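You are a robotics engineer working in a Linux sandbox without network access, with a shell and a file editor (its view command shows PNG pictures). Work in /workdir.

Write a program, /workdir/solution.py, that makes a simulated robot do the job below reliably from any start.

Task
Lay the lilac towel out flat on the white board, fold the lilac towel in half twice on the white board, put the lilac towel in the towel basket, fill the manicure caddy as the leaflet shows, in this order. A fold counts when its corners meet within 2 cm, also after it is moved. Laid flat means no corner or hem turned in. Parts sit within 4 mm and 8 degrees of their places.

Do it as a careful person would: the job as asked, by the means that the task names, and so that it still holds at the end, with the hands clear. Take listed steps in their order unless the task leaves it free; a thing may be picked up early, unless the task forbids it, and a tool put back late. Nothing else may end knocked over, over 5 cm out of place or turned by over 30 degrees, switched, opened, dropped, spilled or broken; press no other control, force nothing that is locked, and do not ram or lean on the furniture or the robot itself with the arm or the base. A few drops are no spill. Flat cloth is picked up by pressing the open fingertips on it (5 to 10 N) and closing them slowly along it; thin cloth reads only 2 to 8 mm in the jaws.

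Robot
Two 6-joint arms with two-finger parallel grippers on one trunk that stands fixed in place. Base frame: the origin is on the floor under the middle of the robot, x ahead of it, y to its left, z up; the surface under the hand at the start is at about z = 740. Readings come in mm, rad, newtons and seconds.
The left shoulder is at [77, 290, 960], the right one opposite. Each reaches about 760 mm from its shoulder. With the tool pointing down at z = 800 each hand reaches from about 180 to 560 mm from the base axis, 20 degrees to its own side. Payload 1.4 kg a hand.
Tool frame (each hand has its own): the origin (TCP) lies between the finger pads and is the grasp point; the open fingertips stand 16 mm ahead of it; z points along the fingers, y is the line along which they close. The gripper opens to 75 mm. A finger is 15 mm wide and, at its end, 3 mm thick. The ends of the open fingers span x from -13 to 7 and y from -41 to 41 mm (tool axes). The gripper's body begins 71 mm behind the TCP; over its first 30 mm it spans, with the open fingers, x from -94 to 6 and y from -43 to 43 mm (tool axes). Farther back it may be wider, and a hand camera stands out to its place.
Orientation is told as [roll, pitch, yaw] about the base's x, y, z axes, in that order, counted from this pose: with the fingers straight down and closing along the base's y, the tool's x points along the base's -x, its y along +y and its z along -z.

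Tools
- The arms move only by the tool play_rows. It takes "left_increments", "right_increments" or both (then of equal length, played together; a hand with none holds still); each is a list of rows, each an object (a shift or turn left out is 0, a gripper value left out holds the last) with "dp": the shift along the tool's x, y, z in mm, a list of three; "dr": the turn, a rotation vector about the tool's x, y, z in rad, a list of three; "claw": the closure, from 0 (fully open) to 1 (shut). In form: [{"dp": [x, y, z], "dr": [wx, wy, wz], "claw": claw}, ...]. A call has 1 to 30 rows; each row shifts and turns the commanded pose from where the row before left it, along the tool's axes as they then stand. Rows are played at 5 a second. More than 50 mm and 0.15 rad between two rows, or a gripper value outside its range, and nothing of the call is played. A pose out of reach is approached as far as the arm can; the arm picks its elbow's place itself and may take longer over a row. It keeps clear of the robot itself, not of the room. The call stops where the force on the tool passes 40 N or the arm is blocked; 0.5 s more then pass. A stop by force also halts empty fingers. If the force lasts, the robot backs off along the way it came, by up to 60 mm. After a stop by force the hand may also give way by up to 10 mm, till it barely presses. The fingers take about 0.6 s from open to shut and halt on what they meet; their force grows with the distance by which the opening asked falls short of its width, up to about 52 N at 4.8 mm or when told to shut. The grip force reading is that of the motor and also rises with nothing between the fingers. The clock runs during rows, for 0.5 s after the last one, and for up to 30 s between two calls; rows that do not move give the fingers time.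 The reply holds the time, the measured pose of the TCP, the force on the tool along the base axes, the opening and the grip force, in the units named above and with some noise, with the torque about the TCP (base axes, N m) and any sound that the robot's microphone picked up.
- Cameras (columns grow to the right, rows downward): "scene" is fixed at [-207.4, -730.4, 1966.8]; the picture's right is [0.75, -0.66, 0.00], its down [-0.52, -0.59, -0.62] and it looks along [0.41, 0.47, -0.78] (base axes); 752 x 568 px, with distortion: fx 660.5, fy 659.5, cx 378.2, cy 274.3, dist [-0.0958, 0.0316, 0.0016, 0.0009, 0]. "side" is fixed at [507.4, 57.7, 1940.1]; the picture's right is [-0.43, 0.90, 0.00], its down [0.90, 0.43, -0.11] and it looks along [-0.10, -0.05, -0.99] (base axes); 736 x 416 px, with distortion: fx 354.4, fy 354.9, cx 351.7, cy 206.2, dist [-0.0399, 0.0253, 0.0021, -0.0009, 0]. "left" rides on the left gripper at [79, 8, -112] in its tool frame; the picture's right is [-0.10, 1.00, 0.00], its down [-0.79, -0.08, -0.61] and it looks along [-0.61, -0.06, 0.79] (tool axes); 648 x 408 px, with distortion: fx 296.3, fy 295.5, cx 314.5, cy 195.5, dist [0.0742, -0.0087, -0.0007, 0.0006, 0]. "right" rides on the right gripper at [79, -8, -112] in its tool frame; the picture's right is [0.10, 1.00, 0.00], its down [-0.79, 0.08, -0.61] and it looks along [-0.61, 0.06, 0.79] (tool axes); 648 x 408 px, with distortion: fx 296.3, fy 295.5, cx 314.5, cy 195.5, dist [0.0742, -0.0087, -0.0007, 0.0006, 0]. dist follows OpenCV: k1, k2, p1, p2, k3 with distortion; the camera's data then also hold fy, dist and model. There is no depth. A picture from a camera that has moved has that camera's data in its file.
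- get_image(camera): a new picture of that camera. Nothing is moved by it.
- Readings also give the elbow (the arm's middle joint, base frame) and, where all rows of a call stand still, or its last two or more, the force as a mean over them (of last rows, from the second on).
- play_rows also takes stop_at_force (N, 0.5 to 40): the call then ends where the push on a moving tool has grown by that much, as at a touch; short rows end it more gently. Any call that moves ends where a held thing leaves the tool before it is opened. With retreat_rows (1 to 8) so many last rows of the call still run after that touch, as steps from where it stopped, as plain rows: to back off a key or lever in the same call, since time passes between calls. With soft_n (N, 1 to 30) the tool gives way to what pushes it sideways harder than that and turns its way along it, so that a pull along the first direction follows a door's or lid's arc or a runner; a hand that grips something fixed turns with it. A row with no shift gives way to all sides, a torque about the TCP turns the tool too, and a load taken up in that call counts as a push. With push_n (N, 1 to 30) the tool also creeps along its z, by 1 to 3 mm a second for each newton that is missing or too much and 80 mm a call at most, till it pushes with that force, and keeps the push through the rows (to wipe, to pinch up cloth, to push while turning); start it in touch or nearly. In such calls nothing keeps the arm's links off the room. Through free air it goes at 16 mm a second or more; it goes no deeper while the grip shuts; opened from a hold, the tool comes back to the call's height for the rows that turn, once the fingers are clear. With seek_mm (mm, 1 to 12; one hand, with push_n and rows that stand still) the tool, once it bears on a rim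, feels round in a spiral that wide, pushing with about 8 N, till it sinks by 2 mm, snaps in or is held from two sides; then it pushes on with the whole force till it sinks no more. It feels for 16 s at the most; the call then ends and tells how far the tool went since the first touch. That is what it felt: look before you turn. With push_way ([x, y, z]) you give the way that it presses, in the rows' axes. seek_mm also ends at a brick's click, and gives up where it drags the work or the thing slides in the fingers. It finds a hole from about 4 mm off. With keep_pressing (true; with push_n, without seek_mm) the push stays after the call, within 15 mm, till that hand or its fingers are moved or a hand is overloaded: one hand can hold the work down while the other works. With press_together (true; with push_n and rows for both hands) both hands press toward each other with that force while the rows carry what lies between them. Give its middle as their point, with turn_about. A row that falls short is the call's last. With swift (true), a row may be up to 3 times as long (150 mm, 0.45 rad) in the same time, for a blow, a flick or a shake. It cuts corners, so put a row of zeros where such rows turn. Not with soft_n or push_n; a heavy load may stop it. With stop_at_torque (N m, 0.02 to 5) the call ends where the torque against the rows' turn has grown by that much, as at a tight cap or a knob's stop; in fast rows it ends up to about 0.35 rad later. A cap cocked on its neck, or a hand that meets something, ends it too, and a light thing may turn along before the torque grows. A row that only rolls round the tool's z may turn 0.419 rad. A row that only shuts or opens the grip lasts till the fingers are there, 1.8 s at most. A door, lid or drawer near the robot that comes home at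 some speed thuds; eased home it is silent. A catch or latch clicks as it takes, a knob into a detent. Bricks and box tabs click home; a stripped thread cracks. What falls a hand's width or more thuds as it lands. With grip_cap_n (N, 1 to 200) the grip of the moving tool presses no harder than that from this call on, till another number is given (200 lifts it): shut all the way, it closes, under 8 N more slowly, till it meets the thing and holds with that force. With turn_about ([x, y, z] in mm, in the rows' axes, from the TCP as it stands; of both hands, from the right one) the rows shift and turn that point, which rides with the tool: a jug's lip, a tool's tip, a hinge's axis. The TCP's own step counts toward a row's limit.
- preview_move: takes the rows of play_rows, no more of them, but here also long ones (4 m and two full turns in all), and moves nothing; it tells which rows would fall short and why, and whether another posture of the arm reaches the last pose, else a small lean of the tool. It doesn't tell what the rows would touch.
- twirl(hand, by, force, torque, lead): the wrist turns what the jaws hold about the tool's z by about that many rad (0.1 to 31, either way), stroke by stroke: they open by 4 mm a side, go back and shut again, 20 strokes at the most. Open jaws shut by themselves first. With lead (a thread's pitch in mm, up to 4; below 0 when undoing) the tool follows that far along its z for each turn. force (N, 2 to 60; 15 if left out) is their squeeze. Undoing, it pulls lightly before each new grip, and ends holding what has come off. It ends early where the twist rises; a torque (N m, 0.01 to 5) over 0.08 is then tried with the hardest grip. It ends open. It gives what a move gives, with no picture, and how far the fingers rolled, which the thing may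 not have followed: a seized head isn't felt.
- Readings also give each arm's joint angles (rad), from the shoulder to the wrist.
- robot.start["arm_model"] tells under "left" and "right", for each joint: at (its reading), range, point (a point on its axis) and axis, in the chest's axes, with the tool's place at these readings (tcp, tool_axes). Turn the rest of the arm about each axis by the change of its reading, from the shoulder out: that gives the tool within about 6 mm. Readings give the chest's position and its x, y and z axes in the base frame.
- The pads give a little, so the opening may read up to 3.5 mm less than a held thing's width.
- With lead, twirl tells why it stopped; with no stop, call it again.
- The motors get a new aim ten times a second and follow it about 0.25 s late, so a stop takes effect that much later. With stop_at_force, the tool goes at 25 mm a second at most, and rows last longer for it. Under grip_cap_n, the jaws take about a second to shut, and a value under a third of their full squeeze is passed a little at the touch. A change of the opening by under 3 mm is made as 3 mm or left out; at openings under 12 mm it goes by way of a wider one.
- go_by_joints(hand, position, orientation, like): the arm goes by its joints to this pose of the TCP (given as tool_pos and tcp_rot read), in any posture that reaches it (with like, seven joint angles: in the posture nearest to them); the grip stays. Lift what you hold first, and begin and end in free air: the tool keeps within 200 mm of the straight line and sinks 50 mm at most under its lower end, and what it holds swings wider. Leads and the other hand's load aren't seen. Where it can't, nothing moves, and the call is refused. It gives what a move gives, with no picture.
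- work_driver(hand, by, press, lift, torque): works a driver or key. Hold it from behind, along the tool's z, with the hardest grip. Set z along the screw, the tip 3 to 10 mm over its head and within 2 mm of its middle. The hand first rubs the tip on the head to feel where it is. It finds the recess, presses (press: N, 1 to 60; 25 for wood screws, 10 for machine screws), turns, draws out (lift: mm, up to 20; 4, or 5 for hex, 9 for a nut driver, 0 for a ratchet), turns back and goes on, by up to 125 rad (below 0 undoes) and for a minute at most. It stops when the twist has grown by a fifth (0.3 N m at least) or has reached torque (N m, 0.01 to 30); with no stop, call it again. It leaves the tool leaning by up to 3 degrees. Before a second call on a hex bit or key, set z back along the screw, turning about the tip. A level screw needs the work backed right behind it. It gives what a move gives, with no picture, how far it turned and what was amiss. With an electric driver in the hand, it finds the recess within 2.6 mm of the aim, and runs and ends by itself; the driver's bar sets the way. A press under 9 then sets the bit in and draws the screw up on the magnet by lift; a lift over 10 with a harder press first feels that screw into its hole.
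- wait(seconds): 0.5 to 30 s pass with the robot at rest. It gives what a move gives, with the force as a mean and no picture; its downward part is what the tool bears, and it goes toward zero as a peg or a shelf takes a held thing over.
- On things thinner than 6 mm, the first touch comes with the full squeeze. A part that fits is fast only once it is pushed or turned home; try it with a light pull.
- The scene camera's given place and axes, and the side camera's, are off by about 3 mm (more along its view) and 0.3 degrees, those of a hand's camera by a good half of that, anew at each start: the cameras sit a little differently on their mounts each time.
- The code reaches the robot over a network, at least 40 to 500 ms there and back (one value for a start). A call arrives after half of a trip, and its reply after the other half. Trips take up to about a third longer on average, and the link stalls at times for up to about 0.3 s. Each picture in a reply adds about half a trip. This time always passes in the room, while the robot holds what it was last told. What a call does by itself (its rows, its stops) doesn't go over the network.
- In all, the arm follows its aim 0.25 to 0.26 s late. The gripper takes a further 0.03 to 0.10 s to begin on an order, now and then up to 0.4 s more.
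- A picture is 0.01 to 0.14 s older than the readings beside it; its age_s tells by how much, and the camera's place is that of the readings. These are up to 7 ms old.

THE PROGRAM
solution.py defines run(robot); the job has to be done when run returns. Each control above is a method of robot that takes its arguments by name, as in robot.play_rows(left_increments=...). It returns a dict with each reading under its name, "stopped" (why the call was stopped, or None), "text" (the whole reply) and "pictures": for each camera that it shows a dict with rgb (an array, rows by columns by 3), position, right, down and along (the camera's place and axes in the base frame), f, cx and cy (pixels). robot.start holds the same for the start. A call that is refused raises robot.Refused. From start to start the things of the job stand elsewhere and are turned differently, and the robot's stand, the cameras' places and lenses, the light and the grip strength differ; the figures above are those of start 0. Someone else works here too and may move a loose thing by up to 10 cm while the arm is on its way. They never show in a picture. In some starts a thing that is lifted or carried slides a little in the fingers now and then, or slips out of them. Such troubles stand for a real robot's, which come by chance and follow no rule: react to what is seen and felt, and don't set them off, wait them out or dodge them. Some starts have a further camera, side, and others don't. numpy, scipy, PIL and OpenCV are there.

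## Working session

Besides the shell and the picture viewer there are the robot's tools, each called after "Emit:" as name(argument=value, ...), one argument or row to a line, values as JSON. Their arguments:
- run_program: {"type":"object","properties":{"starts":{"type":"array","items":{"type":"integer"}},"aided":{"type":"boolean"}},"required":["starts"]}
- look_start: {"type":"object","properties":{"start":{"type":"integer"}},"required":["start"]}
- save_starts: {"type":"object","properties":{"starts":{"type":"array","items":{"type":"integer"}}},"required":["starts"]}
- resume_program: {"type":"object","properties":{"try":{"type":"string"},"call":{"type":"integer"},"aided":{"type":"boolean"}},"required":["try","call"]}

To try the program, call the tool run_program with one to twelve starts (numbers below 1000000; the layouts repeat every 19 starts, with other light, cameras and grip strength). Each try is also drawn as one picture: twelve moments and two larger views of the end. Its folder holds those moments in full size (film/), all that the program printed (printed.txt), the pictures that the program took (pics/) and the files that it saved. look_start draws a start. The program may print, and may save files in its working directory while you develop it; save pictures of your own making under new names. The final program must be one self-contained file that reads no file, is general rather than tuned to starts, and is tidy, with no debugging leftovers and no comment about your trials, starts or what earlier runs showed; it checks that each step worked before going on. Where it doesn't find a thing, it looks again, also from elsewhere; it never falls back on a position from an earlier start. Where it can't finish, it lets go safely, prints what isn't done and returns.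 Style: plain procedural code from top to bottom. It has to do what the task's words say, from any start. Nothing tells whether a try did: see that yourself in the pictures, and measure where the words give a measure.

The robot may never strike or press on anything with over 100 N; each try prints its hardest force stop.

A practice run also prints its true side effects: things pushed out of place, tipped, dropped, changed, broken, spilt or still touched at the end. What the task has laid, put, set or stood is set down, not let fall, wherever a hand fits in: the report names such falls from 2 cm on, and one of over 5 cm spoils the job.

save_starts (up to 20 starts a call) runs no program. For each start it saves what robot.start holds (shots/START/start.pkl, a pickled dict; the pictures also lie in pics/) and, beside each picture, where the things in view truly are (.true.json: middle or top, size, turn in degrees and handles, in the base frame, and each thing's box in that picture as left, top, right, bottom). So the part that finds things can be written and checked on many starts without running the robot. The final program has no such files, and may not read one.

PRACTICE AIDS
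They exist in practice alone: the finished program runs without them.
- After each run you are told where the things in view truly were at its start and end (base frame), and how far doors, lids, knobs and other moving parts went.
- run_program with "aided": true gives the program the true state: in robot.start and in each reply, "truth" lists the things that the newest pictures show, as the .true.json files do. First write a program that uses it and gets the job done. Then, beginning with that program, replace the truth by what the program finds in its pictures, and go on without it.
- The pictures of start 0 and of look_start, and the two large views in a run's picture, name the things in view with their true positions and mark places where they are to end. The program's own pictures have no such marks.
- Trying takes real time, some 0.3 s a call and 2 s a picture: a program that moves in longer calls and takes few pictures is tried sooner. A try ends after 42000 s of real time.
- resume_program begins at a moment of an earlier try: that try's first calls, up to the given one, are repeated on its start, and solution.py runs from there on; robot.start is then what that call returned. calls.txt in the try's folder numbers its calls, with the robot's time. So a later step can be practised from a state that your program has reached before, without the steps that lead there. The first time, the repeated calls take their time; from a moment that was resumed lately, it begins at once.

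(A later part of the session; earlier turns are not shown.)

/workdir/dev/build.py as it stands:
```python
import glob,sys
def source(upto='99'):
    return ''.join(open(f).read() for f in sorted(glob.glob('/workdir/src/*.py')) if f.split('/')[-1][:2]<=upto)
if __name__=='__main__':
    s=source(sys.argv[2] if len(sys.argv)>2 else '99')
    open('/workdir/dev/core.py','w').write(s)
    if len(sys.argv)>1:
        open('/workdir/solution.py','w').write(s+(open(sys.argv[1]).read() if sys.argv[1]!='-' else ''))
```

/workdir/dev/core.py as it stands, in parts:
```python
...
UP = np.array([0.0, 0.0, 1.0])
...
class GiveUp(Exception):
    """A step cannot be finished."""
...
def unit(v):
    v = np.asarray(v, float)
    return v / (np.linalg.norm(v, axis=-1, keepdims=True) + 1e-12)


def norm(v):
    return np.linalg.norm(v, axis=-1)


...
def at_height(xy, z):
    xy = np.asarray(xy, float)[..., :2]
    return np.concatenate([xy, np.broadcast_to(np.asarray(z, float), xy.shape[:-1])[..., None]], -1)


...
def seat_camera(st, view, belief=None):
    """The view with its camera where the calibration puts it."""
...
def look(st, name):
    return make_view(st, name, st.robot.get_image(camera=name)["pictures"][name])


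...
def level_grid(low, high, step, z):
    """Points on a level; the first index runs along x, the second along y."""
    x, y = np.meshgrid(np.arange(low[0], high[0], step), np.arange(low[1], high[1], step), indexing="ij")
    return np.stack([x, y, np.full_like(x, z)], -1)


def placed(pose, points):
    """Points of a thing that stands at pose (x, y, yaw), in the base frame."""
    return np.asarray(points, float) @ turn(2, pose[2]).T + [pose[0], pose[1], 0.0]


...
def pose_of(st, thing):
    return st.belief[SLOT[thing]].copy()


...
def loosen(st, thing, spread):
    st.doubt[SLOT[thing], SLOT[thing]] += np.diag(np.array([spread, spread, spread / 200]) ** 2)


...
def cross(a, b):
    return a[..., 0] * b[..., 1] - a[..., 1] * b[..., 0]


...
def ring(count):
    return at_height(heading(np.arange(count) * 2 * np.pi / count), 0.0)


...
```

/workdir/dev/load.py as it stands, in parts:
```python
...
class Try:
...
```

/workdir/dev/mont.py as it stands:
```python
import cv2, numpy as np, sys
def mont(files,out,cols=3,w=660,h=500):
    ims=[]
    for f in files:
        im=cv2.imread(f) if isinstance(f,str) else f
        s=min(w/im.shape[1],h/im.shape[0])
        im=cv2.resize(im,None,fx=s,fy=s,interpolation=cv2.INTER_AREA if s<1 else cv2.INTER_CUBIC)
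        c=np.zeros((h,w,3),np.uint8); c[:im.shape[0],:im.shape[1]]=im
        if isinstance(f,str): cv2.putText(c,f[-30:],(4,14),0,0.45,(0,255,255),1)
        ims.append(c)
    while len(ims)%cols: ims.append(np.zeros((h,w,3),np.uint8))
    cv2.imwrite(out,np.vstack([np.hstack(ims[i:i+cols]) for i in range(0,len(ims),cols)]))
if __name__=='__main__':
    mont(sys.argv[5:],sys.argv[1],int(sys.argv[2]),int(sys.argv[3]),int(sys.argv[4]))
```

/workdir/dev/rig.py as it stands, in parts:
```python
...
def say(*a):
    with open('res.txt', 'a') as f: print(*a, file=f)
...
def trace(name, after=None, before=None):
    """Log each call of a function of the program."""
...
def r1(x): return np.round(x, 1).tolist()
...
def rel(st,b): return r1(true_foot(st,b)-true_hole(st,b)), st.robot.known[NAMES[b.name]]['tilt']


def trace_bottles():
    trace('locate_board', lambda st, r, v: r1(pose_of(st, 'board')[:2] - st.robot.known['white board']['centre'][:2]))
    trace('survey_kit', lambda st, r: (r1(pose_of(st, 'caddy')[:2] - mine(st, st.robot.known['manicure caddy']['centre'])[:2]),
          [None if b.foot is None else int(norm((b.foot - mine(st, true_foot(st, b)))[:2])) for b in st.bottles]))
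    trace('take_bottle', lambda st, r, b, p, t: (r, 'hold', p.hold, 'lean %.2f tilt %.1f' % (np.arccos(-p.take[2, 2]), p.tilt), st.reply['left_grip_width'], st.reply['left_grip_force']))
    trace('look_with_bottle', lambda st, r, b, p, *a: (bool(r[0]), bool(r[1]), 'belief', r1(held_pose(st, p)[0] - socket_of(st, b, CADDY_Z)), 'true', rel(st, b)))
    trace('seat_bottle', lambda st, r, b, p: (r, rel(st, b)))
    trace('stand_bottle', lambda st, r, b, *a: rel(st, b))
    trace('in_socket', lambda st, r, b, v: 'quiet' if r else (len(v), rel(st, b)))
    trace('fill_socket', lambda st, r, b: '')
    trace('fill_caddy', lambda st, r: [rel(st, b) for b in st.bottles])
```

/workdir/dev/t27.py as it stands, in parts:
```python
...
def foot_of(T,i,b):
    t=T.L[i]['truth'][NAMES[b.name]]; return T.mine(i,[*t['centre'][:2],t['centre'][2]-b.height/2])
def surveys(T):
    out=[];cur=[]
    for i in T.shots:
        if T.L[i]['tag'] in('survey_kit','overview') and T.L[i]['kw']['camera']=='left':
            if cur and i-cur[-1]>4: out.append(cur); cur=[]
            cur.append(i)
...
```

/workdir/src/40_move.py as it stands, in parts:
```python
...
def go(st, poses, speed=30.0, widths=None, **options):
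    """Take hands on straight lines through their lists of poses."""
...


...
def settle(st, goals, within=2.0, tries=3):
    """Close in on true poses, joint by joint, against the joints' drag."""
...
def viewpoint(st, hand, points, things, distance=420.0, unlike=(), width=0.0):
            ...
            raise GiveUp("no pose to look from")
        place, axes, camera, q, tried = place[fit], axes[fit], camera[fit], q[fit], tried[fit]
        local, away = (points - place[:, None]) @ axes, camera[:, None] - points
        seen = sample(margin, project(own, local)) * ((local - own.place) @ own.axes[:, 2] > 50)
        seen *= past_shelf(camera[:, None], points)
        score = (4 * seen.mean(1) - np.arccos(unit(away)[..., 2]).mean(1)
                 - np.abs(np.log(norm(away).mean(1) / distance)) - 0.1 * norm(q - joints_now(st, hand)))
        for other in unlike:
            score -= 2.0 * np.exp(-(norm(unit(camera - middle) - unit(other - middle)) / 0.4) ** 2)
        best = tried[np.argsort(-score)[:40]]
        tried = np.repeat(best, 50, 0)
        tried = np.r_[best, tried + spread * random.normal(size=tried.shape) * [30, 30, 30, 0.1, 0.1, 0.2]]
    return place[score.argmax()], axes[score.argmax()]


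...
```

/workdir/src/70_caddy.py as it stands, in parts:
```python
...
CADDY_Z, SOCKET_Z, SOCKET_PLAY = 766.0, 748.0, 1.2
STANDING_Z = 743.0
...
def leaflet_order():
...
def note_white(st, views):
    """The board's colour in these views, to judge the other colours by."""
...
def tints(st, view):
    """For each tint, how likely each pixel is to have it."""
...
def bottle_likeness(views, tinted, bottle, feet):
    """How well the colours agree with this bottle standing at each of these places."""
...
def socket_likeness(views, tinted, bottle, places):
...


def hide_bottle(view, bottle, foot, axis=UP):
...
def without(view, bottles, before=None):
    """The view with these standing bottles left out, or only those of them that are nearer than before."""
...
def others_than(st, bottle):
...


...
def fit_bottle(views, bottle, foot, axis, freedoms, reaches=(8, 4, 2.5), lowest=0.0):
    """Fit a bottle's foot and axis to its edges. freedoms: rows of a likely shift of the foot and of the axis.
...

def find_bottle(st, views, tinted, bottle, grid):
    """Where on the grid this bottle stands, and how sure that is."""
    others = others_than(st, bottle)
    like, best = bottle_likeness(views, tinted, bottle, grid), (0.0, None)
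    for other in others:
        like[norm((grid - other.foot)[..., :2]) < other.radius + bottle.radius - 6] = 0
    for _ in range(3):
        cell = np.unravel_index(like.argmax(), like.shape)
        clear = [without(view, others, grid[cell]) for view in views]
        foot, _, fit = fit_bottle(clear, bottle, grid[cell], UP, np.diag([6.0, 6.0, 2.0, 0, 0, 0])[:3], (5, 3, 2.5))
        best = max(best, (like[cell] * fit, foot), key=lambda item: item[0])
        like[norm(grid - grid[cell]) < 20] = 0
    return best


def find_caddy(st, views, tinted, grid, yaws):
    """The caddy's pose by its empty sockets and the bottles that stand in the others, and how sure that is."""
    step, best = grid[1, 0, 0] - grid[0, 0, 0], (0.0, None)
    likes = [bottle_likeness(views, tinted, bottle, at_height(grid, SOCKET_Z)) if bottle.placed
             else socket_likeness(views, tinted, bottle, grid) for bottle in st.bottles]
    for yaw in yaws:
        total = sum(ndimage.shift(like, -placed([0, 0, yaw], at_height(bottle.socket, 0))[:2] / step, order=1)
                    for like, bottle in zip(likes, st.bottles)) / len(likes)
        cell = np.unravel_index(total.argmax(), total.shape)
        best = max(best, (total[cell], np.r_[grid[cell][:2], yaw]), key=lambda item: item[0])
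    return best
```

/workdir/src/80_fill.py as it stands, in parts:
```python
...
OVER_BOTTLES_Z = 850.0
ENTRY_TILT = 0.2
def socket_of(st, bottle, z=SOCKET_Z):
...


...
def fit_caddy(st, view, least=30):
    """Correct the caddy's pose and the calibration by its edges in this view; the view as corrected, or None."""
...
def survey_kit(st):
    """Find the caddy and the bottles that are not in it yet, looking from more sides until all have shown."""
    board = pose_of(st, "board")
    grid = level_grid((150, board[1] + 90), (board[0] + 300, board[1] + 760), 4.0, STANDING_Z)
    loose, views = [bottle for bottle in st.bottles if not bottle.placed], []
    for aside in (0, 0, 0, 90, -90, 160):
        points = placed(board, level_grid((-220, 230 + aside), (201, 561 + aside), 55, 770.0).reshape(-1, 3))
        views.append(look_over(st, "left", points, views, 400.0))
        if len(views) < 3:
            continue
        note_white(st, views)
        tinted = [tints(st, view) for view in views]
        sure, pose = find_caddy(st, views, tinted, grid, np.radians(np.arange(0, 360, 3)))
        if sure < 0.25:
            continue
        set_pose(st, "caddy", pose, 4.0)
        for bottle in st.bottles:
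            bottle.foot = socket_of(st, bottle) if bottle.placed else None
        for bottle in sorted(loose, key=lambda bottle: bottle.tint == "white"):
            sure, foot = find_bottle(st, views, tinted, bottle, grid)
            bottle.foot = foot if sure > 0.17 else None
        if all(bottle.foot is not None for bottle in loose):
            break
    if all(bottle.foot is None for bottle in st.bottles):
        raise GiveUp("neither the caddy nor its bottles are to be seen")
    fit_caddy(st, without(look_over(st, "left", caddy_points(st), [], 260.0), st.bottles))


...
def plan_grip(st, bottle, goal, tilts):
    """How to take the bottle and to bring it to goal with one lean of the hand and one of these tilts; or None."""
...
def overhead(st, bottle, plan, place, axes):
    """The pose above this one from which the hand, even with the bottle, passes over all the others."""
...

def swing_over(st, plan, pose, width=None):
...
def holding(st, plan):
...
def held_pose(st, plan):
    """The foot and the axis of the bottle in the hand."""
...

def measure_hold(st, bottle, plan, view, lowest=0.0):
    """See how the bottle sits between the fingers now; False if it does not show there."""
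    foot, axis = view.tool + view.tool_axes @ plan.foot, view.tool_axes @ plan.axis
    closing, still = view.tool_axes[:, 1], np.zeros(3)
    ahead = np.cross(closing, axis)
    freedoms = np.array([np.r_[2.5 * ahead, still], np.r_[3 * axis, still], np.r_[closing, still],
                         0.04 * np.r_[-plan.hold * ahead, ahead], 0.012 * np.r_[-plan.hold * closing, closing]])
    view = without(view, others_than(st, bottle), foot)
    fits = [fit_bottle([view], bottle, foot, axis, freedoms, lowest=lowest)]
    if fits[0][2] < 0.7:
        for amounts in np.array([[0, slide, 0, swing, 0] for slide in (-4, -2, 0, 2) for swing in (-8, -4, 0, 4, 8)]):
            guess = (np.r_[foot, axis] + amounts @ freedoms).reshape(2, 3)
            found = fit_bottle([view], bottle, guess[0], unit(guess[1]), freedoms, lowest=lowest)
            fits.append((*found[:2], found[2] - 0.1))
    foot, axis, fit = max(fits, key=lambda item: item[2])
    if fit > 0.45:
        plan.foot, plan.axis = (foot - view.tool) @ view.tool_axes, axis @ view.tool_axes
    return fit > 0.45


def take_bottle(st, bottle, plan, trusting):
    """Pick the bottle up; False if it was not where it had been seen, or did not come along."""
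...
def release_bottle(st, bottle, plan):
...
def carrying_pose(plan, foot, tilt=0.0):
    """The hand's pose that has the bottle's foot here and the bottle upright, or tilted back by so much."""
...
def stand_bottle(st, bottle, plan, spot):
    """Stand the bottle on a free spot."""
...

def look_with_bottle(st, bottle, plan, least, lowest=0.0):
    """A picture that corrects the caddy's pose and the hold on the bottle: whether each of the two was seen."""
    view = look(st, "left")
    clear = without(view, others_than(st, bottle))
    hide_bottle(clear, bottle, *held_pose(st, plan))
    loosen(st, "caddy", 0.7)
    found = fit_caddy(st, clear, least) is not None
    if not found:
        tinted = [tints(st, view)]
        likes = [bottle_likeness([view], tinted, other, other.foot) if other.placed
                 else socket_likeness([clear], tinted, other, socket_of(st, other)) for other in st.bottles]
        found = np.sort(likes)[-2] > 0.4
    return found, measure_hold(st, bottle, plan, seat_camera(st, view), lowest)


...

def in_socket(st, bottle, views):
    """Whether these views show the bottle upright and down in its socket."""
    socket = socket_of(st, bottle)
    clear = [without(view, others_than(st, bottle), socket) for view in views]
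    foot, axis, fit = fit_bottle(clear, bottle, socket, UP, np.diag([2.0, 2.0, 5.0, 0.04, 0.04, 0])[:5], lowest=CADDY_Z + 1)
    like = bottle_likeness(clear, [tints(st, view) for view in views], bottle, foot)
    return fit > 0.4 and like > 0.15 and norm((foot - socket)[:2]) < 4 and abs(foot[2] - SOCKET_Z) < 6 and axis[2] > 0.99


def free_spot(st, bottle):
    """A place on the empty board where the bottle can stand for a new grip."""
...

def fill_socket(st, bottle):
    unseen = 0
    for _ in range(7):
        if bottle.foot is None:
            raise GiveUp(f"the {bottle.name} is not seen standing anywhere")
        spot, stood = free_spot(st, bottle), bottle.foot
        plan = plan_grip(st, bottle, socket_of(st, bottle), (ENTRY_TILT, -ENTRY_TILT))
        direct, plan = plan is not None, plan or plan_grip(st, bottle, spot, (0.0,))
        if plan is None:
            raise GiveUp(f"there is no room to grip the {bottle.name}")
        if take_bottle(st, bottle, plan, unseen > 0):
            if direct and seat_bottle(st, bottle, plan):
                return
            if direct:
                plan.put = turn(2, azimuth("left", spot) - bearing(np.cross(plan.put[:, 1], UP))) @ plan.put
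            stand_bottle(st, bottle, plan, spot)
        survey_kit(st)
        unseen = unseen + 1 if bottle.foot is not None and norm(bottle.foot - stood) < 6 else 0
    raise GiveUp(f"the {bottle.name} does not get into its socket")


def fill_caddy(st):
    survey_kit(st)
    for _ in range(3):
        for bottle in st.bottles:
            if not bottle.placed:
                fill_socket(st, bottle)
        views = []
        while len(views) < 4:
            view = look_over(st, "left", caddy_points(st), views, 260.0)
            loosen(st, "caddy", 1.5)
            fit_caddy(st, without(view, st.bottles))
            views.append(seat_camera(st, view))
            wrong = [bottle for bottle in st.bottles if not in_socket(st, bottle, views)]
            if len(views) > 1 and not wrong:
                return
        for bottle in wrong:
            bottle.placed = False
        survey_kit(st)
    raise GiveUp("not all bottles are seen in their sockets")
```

View /tmp/m.png

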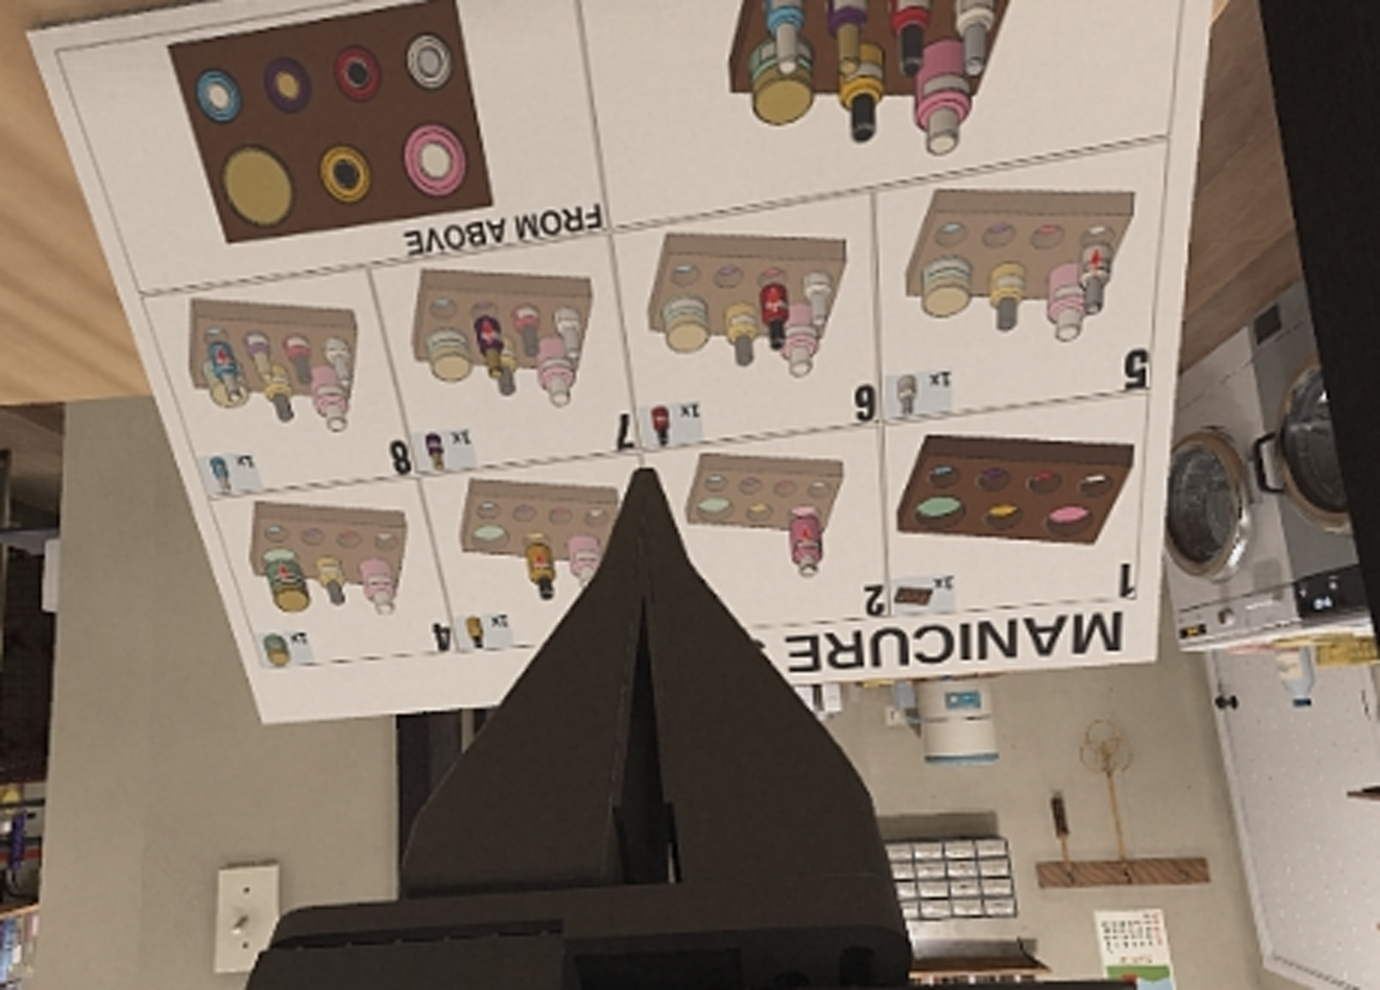

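```bash
cd /workdir; python3 - <<'EOF'
p='/workdir/src/70_caddy.py'
s=open(p).read()
a=s.index('def find_bottle'); b=s.index('def find_caddy')
s=s[:a]+'''def find_bottle(st, views, tinted, bottle, grid, last=None):
    """Where on the grid this bottle stands, and how sure that is. Its last place is tried whatever the colours say."""
    others = others_than(st, bottle)
    like, best = bottle_likeness(views, tinted, bottle, grid), (0.0, None)
    if last is not None:
        like = np.maximum(like, 0.4 - 0.02 * norm(grid - last))
    for other in others:
        like[norm((grid - other.foot)[..., :2]) < other.radius + bottle.radius - 6] = 0
    for _ in range(40):
        cell = np.unravel_index(like.argmax(), like.shape)
        if 0.7 * like[cell] <= best[0]:
            break
        clear = [without(view, others, grid[cell]) for view in views]
        foot, _, fit = fit_bottle(clear, bottle, grid[cell], UP, np.diag([6.0, 6.0, 2.0, 0, 0, 0])[:3], (5, 3, 2.5))
        best = max(best, (like[cell] * fit ** 2, foot), key=lambda item: item[0])
        like[norm(grid - grid[cell]) < 16] = 0
    return best


'''+s[b:]
open(p,'w').write(s)
p='/workdir/src/80_fill.py'
s=open(p).read()
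s=s.replace('''    loose, views = [bottle for bottle in st.bottles if not bottle.placed], []
''','''    loose, views = [(bottle, bottle.foot) for bottle in st.bottles if not bottle.placed], []
''')
s=s.replace('''        for bottle in sorted(loose, key=lambda bottle: bottle.tint == "white"):
            sure, foot = find_bottle(st, views, tinted, bottle, grid)
            bottle.foot = foot if sure > 0.17 else None
        if all(bottle.foot is not None for bottle in loose):''','''        for bottle, last in sorted(loose, key=lambda item: item[0].tint == "white"):
            sure, foot = find_bottle(st, views, tinted, bottle, grid, last)
            bottle.foot = foot if sure > 0.12 else None
        if all(bottle.foot is not None for bottle in st.bottles):''')
a=s.index('def look_with_bottle'); b=s.index('def in_socket')
s=s[:a]+'''def look_with_bottle(st, bottle, plan, least):
    """A picture that corrects the caddy's pose and the hold on the bottle; False if the caddy is not where it was."""
    view = look(st, "left")
    clear = without(view, others_than(st, bottle))
    hide_bottle(clear, bottle, *held_pose(st, plan))
    found = fit_caddy(st, clear, least) is not None
    measure_hold(st, bottle, plan, seat_camera(st, view))
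    tinted = [tints(st, view)]
    likes = [bottle_likeness([view], tinted, other, other.foot) if other.placed
             else socket_likeness([clear], tinted, other, socket_of(st, other)) for other in st.bottles]
    return found or np.sort(likes)[-2] > 0.4


def seat_bottle(st, bottle, plan):
    """Bring the bottle into its socket and let go; False if it is not in there.

    The socket is hardly wider than the bottle. Tilted, the foot's low side dips in from some millimetres off;
    slid against the socket's wall and raised upright, the bottle follows.
    """
    ahead = unit(np.cross(plan.put[:, 1], UP))
    for aside in (0.0, 0.0, 2.5, -2.5):
        def entry(toward, up, share):
            foot = socket_of(st, bottle, CADDY_Z + up) - toward * np.sign(plan.tilt) * ahead + aside * plan.put[:, 1]
            return carrying_pose(plan, foot, share * plan.tilt)

        place, axes = carrying_pose(plan, socket_of(st, bottle, OVER_BOTTLES_Z))
        eye = place + axes @ st.camera["left"].place
        back = (eye[2] - CADDY_Z) * np.tan(np.arccos(-axes[2, 2]) + 0.28) - (place - eye) @ ahead
        swing_over(st, plan, overhead(st, bottle, plan, place - np.clip(back, 0, 130) * ahead, axes))
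        loosen(st, "caddy", 2.0)
        if not holding(st, plan) or not look_with_bottle(st, bottle, plan, 30):
            return False
        above = overhead(st, bottle, plan, *entry(0, 0, 0))
        go(st, {"left": [above, entry(0, 45, 0), entry(-5, 9 + bottle.radius * ENTRY_TILT, 1)]}, 16)
        look_with_bottle(st, bottle, plan, 18)
        if not holding(st, plan):
            return False
        settle(st, {"left": entry(-5, 6 + bottle.radius * ENTRY_TILT, 1)}, 2.5, 1)
        go(st, {"left": [entry(-4, -5, 1), entry(8, -7, 1), entry(5, -11, 0.3)]}, 4)
        if held_pose(st, plan)[0][2] < CADDY_Z - 5:
            go(st, {"left": [entry(1, SOCKET_Z - CADDY_Z - 7, 0)]}, 5)
            if held_pose(st, plan)[0][2] < SOCKET_Z + 7:
                release_bottle(st, bottle, plan)
                bottle.placed, bottle.foot = True, socket_of(st, bottle)
                return True
        go(st, {"left": [carrying_pose(plan, at_height(held_pose(st, plan)[0], CADDY_Z + 25)), above]}, 16)
    return False


'''+s[b:]
s=s.replace('def measure_hold(st, bottle, plan, view, lowest=0.0):\n    """See how the bottle sits between the fingers now; False if it does not show there."""','def measure_hold(st, bottle, plan, view):\n    """See how the bottle sits between the fingers now."""').replace(', freedoms, lowest=lowest)',', freedoms)').replace("    return fit > 0.45\n","")
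open(p,'w').write(s)
p='/workdir/src/40_move.py'
s=open(p).read()
s=s.replace('unit(other - middle)) / 0.4) ** 2)','unit(other - middle)) / 0.3) ** 2)')
open(p,'w').write(s)
p='/workdir/dev/rig.py'
s=open(p).read()
s=s.replace("(bool(r[0]), bool(r[1]), 'belief', r1(held_pose(st, p)[0] - socket_of","(bool(r), 'mid', r1(held_pose(st, p)[0] + b.height / 2 * (held_pose(st, p)[1] - UP) - socket_of")
s=s.replace("    trace('seat_bottle',","    trace('release_bottle', lambda st, r, b, p: 'quiet', lambda st, b, p: (r1(held_pose(st, p)[0] - socket_of(st, b, CADDY_Z)), rel(st, b)))\n    trace('seat_bottle',")
open(p,'w').write(s)
EOF
python3 dev/build.py; cat > dev/t29.py <<'EOF'
from t27 import *
for d in sorted(glob.glob('/workdir/runs/012_start*')+glob.glob('/workdir/runs/011_start*')):
    T=Try(d); st=T.st
    for n,I in enumerate(surveys(T)):
        I=I[:3]; V=[T.view(i) for i in I]; t0=time.time(); note_white(st,V); st.bottles=leaflet_order(); B=pose_of(st,'board')
        tinted=[tints(st,v) for v in V]; grid=level_grid((150,B[1]+90),(B[0]+300,B[1]+760),4.0,STANDING_Z); s='%s %2d'%(d[14:17],T.k); loose=[]
        for b in st.bottles:
            f=foot_of(T,I[-1],b)
            if f[2]>746.5: b.placed=True; b.foot=f
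            else: loose.append(b)
        for b in sorted(loose,key=lambda b:b.tint=='white'):
            sure,b.foot=find_bottle(st,V,tinted,b,grid,foot_of(T,I[-1],b)+[3,2,0] if n else None); s+=' | %.2f %d'%(sure,norm(b.foot-foot_of(T,I[-1],b)) if b.foot is not None else -1)
        print(s,'%.1fs'%(time.time()-t0))
EOF
python3 dev/t29.py
```

```text
011  0 | 0.59 1 | 0.57 3 | 0.35 2 | 0.40 3 | 0.56 3 | 0.60 3 | 0.51 1 1.2s
011  1 | 0.41 0 | 0.32 1 | 0.14 1 | 0.31 3 | 0.47 1 | 0.31 1 | 0.29 3 1.9s
011 10 | 0.50 3 | 0.58 5 | 0.19 4 | 0.47 4 | 0.40 4 | 0.69 5 | 0.22 5 2.1s
011 12 | 0.62 2 | 0.47 3 | 0.31 2 | 0.61 2 | 0.48 3 | 0.57 3 | 0.53 2 1.4s
011 14 | 0.71 2 | 0.61 2 | 0.25 2 | 0.59 2 | 0.52 2 | 0.69 2 | 0.48 2 1.3s
011 16 | 0.66 3 | 0.40 3 | 0.33 2 | 0.30 4 | 0.36 4 | 0.65 3 | 0.45 3 1.4s
011 17 | 0.61 2 | 0.35 2 | 0.30 2 | 0.39 2 | 0.48 2 | 0.53 2 | 0.37 2 1.5s
011  2 | 0.57 0 | 0.50 2 | 0.32 0 | 0.30 0 | 0.49 1 | 0.71 1 | 0.45 1 1.2s
011  3 | 0.51 0 | 0.41 0 | 0.24 0 | 0.32 0 | 0.35 0 | 0.52 0 | 0.47 0 1.4s
011  4 | 0.47 3 | 0.26 4 | 0.31 3 | 0.25 4 | 0.28 5 | 0.45 3 | 0.36 4 1.3s
011  8 | 0.76 0 | 0.51 1 | 0.43 0 | 0.33 0 | 0.53 0 | 0.70 1 | 0.51 1 1.2s
011  9 | 0.64 1 | 0.24 1 | 0.30 1 | 0.20 2 | 0.44 1 | 0.44 1 | 0.38 2 1.3s
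012 19 | 0.63 1 | 0.60 2 | 0.33 1 | 0.47 2 | 0.48 2 | 0.63 2 | 0.55 2 1.3s
012 20 | 0.62 1 | 0.51 1 | 0.20 1 | 0.39 1 | 0.38 1 | 0.58 2 | 0.50 2 1.1s
012 21 | 0.50 0 | 0.25 3 | 0.31 3 | 0.31 1 | 0.22 0 | 0.29 3 | 0.28 0 1.7s
012 22 | 0.55 0 | 0.45 1 | 0.34 1 | 0.45 1 | 0.49 1 | 0.57 1 | 0.47 1 1.5s
012 23 | 0.67 1 | 0.42 1 | 0.21 1 | 0.34 2 | 0.52 1 | 0.65 2 | 0.44 1 1.2s
012 24 | 0.48 1 | 0.42 1 | 0.19 1 | 0.34 1 | 0.39 1 | 0.42 1 | 0.34 1 1.9s
012 26 | 0.61 2 | 0.34 3 | 0.21 2 | 0.30 4 | 0.33 3 | 0.43 4 | 0.39 4 1.5s
012 26 | 0.53 4 | 0.42 5 | 0.29 4 | 0.39 5 | 0.32 3 | 0.55 4 | 0.41 2 1.4s
012 26 | 0.39 2 | 0.31 4 | 0.37 3 | 0.29 5 | 0.44 2 | 0.56 4 | 0.45 3 1.3s
012 26 | 0.58 2 | 0.36 3 | 0.40 3 | 0.41 4 | 0.45 3 | 0.55 4 | 0.33 4 1.6s
012 26 | 0.42 4 | 0.45 3 | 0.50 4 | 0.07 356 1.5s
012 27 | 0.57 0 | 0.46 1 | 0.35 0 | 0.43 1 | 0.41 0 | 0.71 0 | 0.48 0 1.1s
012 27 | 0.53 1 | 0.28 0 | 0.49 1 | 0.69 1 | 0.46 1 1.1s
012 29 | 0.53 2 | 0.29 3 | 0.18 3 | 0.21 3 | 0.32 3 | 0.59 4 | 0.25 3 2.2s
012 30 | 0.64 1 | 0.34 1 | 0.33 2 | 0.25 1 | 0.45 1 | 0.66 2 | 0.53 1 1.4s
012 32 | 0.70 1 | 0.39 2 | 0.23 2 | 0.31 2 | 0.48 2 | 0.63 2 | 0.32 2 1.6s
012 32 | 0.15 367 1.4s
012 34 | 0.56 1 | 0.51 2 | 0.29 1 | 0.22 2 | 0.33 2 | 0.41 2 | 0.50 2 1.4s
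012 34 | 0.48 2 | 0.57 3 | 0.34 1 | 0.31 3 | 0.40 2 | 0.41 3 | 0.33 3 1.8s
012 34 | 0.50 1 | 0.62 2 | 0.35 1 | 0.38 2 | 0.42 2 | 0.58 2 | 0.39 1 1.7s
```

```bash
cd /workdir; python3 - <<'EOF'
p='/workdir/src/80_fill.py'
s=open(p).read()
s=s.replace('''        points = placed(board, level_grid((-220, 230 + aside), (201, 561 + aside), 55, 770.0).reshape(-1, 3))
''','''        points = placed(board, level_grid((-220, 230 + aside), (201, 561 + aside), 55, 770.0).reshape(-1, 3))
        points = np.concatenate([points] + [last + 30 * ring(6) for _, last in loose if last is not None])
''')
s=s.replace("find_bottle(st, views, tinted, bottle, grid, last)","find_bottle(st, views, tinted, bottle, grid[grid[:, 0, 0] < board[0] + 190], last)")
a=s.index('def fill_socket'); b=s.index('def fill_caddy')
s=s[:a]+'''def fill_socket(st, bottle):
    unseen = 0
    for _ in range(7):
        if bottle.foot is None:
            raise GiveUp(f"the {bottle.name} is not seen standing anywhere")
        spot, stood = free_spot(st, bottle), bottle.foot
        plan = plan_grip(st, bottle, socket_of(st, bottle), (ENTRY_TILT, -ENTRY_TILT))
        direct, plan = plan is not None, plan or plan_grip(st, bottle, spot, (0.0,))
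        if plan is not None and take_bottle(st, bottle, plan, unseen > 0):
            if direct and seat_bottle(st, bottle, plan):
                return
            if direct:
                spot, plan.put = bottle.foot, plan.take
            stand_bottle(st, bottle, plan, spot)
        survey_kit(st)
        unseen = unseen + 1 if bottle.foot is not None and norm(bottle.foot - stood) < 6 else 0
    raise GiveUp(f"the {bottle.name} does not get into its socket")


'''+s[b:]
open(p,'w').write(s)
EOF
cat dev/states.py dev/t16.py; ls runs | cut -d_ -f1 | uniq -c | tr '\n' ' '; python3 dev/build.py; python3 dev/states.py 6
```

```text
from load import *
run=sys.argv[1]; ims=[]; n=int(sys.argv[2]) if len(sys.argv)>2 else 4
for d in sorted(glob.glob(f'/workdir/runs/{run}_start*'),key=lambda d:int(d.split('start')[-1])):
    T=Try(d); row=[]
    for i in T.shots:
        l=T.L[i]
        if l['kw']['camera']=='right' and [e['r'] for e in T.L[:i] if 't' in e['r']][-1]['right_grip_width']<0.5 and l['r']['pictures']['right']['position'][2]>1030 and l['tag']!='':
            v=T.view(i); im,to=ortho(v,pose_of(T.st,'board'),step=2.0)
            for m,p in enumerate(T.corners(i)): u=tuple(np.int32(to(p))); cv2.circle(im,u,2,(0,200,0),1); cv2.putText(im,str(m),u,0,0.4,(0,120,0),1)
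            cv2.putText(im,'%d #%d'%(T.k,i+1),(3,14),0,0.5,(0,0,200),1); row.append(im)
    ims+=(row+[np.zeros((10,10,3),np.uint8)]*n)[:n]
mont(ims,'/workdir/v/m1.png',2*n,240,206)
from load import *
data=[]; ims=[]
for d in sorted(glob.glob('/workdir/runs/00[456]_start*')):
    try: T=Try(d)
    except Exception as e: continue
    for i in T.shots:
        l=T.L[i]; c=l['kw']['camera']
        if c not in HANDS or l['doubt'] is None: continue
        prev=[e['r'] for e in T.L[:i] if 't' in e['r']]
        if not prev or prev[-1][c+'_grip_width']>0.5 or l['r']['pictures'][c]['position'][2]<1000: continue
        try: v=T.view(i)
        except Exception as e: continue
        tw=towel_map(T.st,v); C=T.corners(i); cs=towel_corners(tw)
        for k in cs:
            dd=norm(C[:,:2]-k.place); data.append((d[-11:],i,dd.min(),C[dd.argmin(),2],k.like,np.degrees(k.opening),k.blunt,k.rough,*k.lengths))
        if c=='right' and '006' in d:
            im,to=ortho(v,pose_of(T.st,'board'),step=1.6); P,real=outline(tw)
            cv2.polylines(im,[np.int32(to(P))],True,(0,0,0),1)
            for p in C: cv2.circle(im,tuple(np.int32(to(p))),3,(0,200,0),1)
            for k in cs: cv2.putText(im,'%d'%(k.like*100),tuple(np.int32(to(k.place-k.inward*14))-[8,-4]),0,0.45,(0,0,255),1)
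            ims.append(im)
pickle.dump(data,open('/tmp/cd.pkl','wb'))
D=np.array([r[2:] for r in data]); t=D[:,0]<14
print(len(D),t.sum())
for lo,hi in ((0,.1),(.1,.2),(.2,.3),(.3,.5),(.5,.7),(.7,.85),(.85,1.01)):
    s=(D[:,2]>=lo)&(D[:,2]<hi); print(lo,hi,(s&t).sum(),(s&~t).sum(),np.median(D[s&t,0]).round(1))
np.set_printoptions(precision=3)
print(np.percentile(D[t][:,3:],[10,50,90],axis=0)); print(np.percentile(D[~t][:,3:],[10,50,90],axis=0))
mont(ims[:2]+ims[1::2][:22],'/workdir/v/m1.png',6,330,283)
      1 002       1 003       3 004      12 005      12 006       1 007       1 008       1 009       1 010      12 011      12 012 Traceback (most recent call last):
  File "/workdir/dev/states.py", line 12, in <module>
    mont(ims,'/workdir/v/m1.png',2*n,240,206)
    ~~~~^^^^^^^^^^^^^^^^^^^^^^^^^^^^^^^^^^^^^
  File "/workdir/dev/mont.py", line 12, in mont
    cv2.imwrite(out,np.vstack([np.hstack(ims[i:i+cols]) for i in range(0,len(ims),cols)]))
                    ~~~~~~~~~^^^^^^^^^^^^^^^^^^^^^^^^^^^^^^^^^^^^^^^^^^^^^^^^^^^^^^^^^^^^
    return _nx.concatenate(arrs, 0, dtype=dtype, casting=casting)
           ~~~~~~~~~~~~~~~^^^^^^^^^^^^^^^^^^^^^^^^^^^^^^^^^^^^^^^
ValueError: need at least one array to concatenate
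```

```bash
cd /workdir; python3 dev/states.py 006 4
```

```text
(no output)
```

View /workdir/v/m1.png

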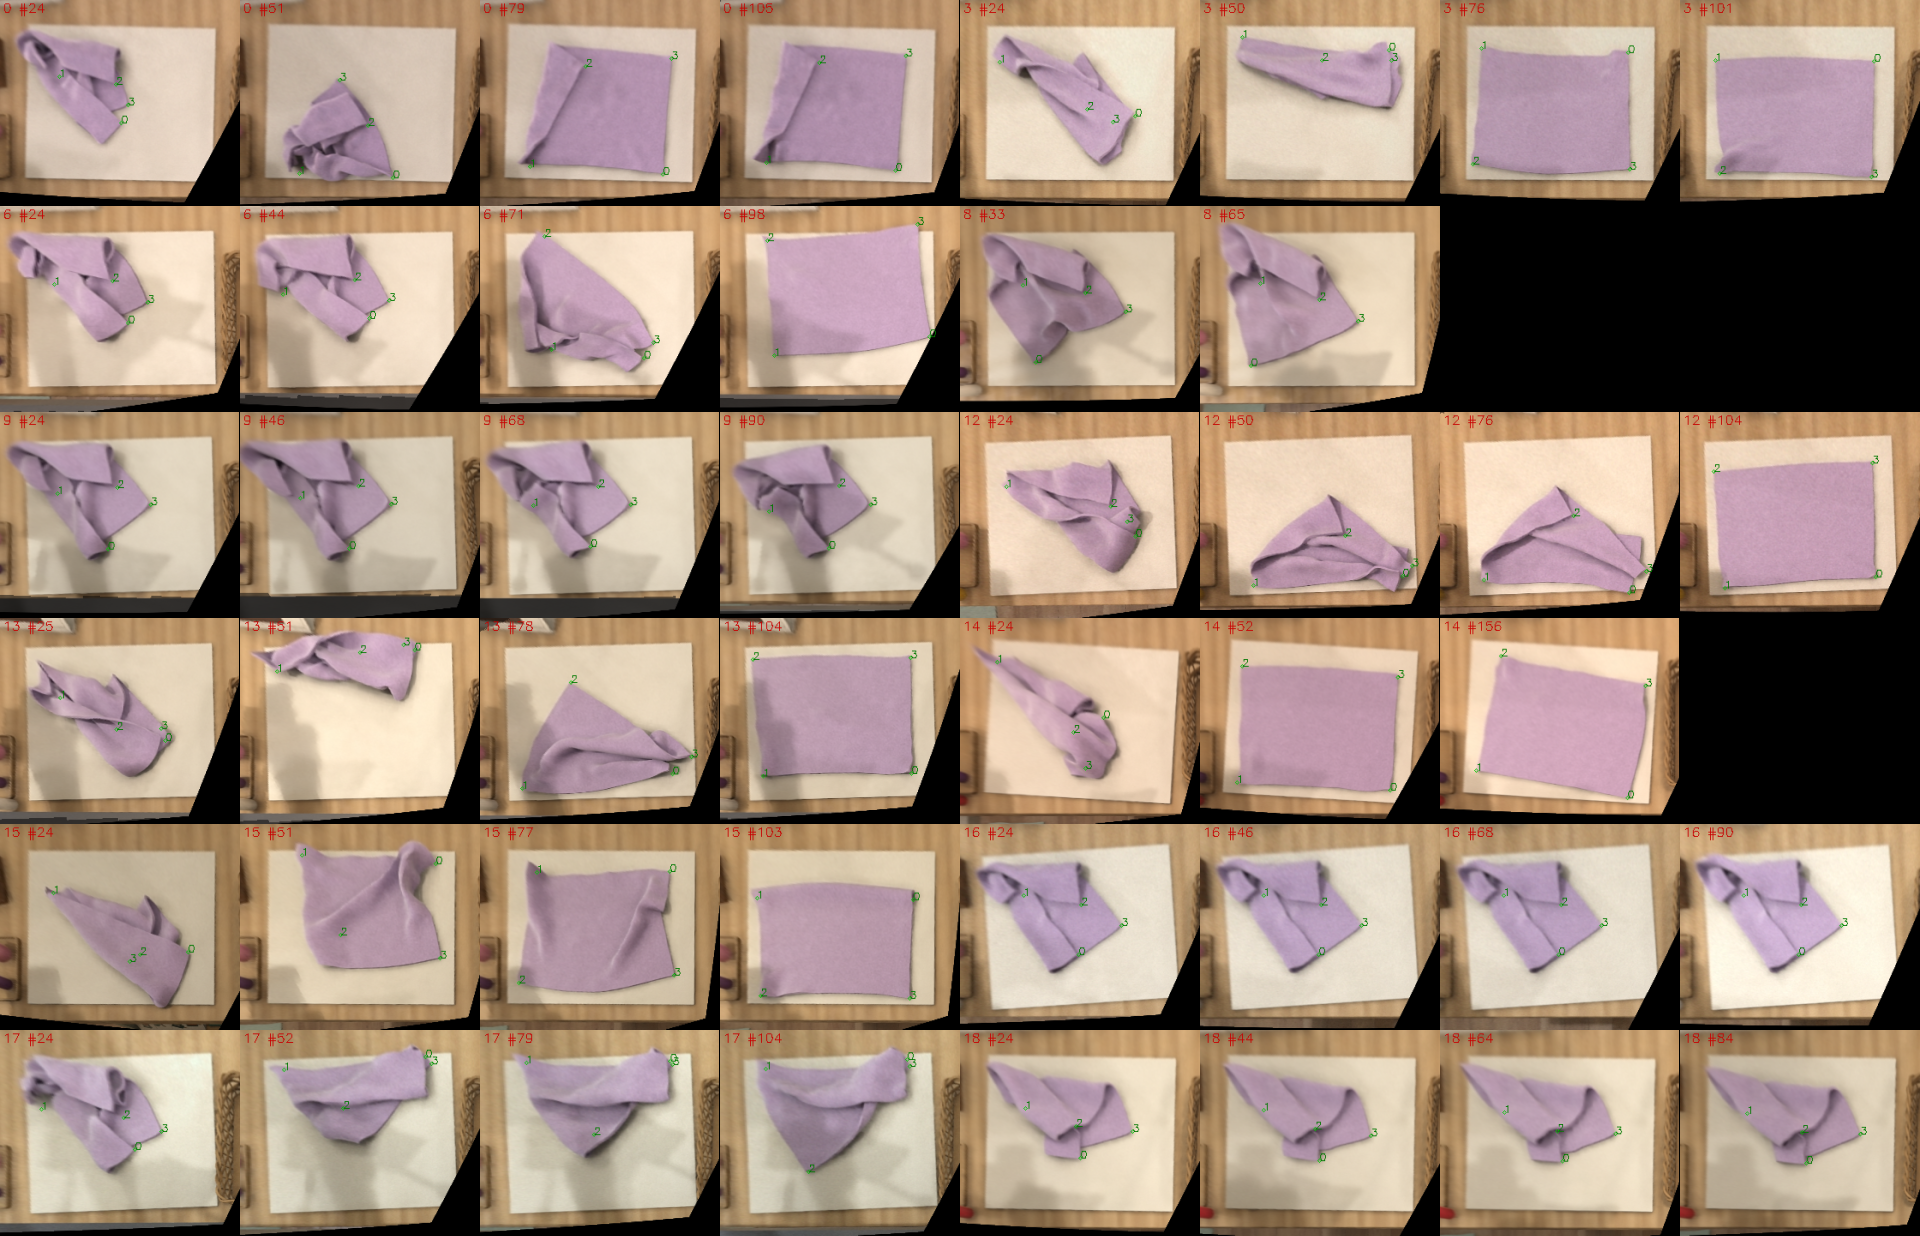

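```bash
cd /workdir; cat runs/008_start14/res.txt | cut -c1-215 | head -24; cat > dev/t30.py <<'EOF'
from load import *
T=Try('/workdir/runs/008_start14'); ims=[]
for i in T.shots:
    l=T.L[i]
    if l['tag'].strip() in ('flat','apex','over','FOLD1') and len(ims)<12:
        im=cv2.imread(T.file[i]); cv2.putText(im,'%d %s %s'%(i+1,l['tag'],l['kw']['camera']),(5,25),0,0.8,(0,0,255),2); ims.append(im)
mont(ims,'/tmp/m.png',4,400,252)
EOF
python3 dev/t30.py
```

```text
resumed from /workdir/runs/006_start14 53 114.7 114.7
{'kind': 'edge', 'd': 36, 'm': 7, 'out': ((0, 30), (0, 80)), 'w': 40}
flat #0 t=115 [[-153, -177, 11], [-156, 181, 3], [115, 187, 3], [112, -178, 12]] {'top_z': 757.0, 'lies_open': 1.0}
 pressed #7 t=126 [[-155, -178, 5], [-157, 181, 3], [115, 187, 3], [112, -178, 12]] l[-143, 163, 1] w43.2 r[-141, -158, 1] w43.6 {'top_z': 757.0, 'lies_open': 1.0}
 pinched #8 t=128 [[-138, -177, 3], [-136, 178, 5], [104, 189, 3], [106, -178, 11]] l[-137, 165, 1] w4.0 r[-132, -159, 1] w5.5 {'top_z': 764.0, 'lies_open': 0.95}
 apex #9 t=132 [[-36, -179, 94], [-28, 175, 96], [104, 189, 3], [106, -178, 11]] l[-28, 166, 94] w4.0 r[-29, -160, 94] w5.5 {'top_z': 856.0, 'lies_open': 0.6}
 over #13 t=137 [[71, -179, 17], [73, 176, 15], [100, 190, 3], [107, -178, 11]] l[75, 167, 14] w4.0 r[78, -158, 16] w5.5 {'top_z': 785.0, 'lies_open': 0.5}
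 opened #16 t=144 [[94, -177, 34], [94, 173, 33], [101, 190, 3], [107, -178, 11]] l[80, 164, 19] w40.0 r[79, -159, 16] w39.6 {'top_z': 779.0, 'lies_open': 0.5}
 clear #19 t=147 [[111, -178, 18], [114, 175, 12], [101, 190, 3], [108, -178, 9]] l[77, 165, 92] w40.0 r[76, -160, 91] w39.6 {'top_z': 764.0, 'lies_open': 0.51}
FOLD1 #28 t=164 [[111, -178, 18], [114, 175, 12], [101, 190, 3], [108, -178, 9]] {'top_z': 764.0, 'lies_open': 0.51}
  errors [[12.0, -15.0, 9.0], [3.0, -1.0, 9.0]]
 pressed #33 t=172 [[111, -177, 17], [114, 175, 12], [101, 190, 3], [108, -178, 9]] r[51, -158, 1] w62.3 {'top_z': 764.0, 'lies_open': 0.5}
 pinched #34 t=175 [[100, -164, 30], [116, 165, 13], [103, 179, 3], [92, -167, 18]] r[50, -138, 6] w8.7 {'top_z': 780.0, 'lies_open': 0.47}
 apex #35 t=180 [[105, -27, 137], [116, 165, 13], [103, 179, 3], [98, -31, 130]] r[49, -7, 121] w8.1 {'top_z': 892.0, 'lies_open': 0.3}
 over #38 t=186 [[109, 101, 49], [116, 166, 12], [104, 180, 3], [101, 95, 42]] r[53, 121, 27] w7.9 {'top_z': 798.0, 'lies_open': 0.25}
 opened #40 t=187 [[109, 144, 58], [116, 166, 12], [104, 180, 3], [112, 140, 51]] r[57, 127, 29] w45.0 {'top_z': 803.0, 'lies_open': 0.26}
 clear #42 t=191 [[110, 180, 18], [116, 166, 10], [104, 180, 3], [115, 160, 20]] r[54, 186, 101] w45.0 {'top_z': 786.0, 'lies_open': 0.26}
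FOLD2 #50 t=208 [[110, 180, 18], [116, 166, 10], [104, 180, 3], [115, 160, 20]] {'top_z': 786.0, 'lies_open': 0.26}
```

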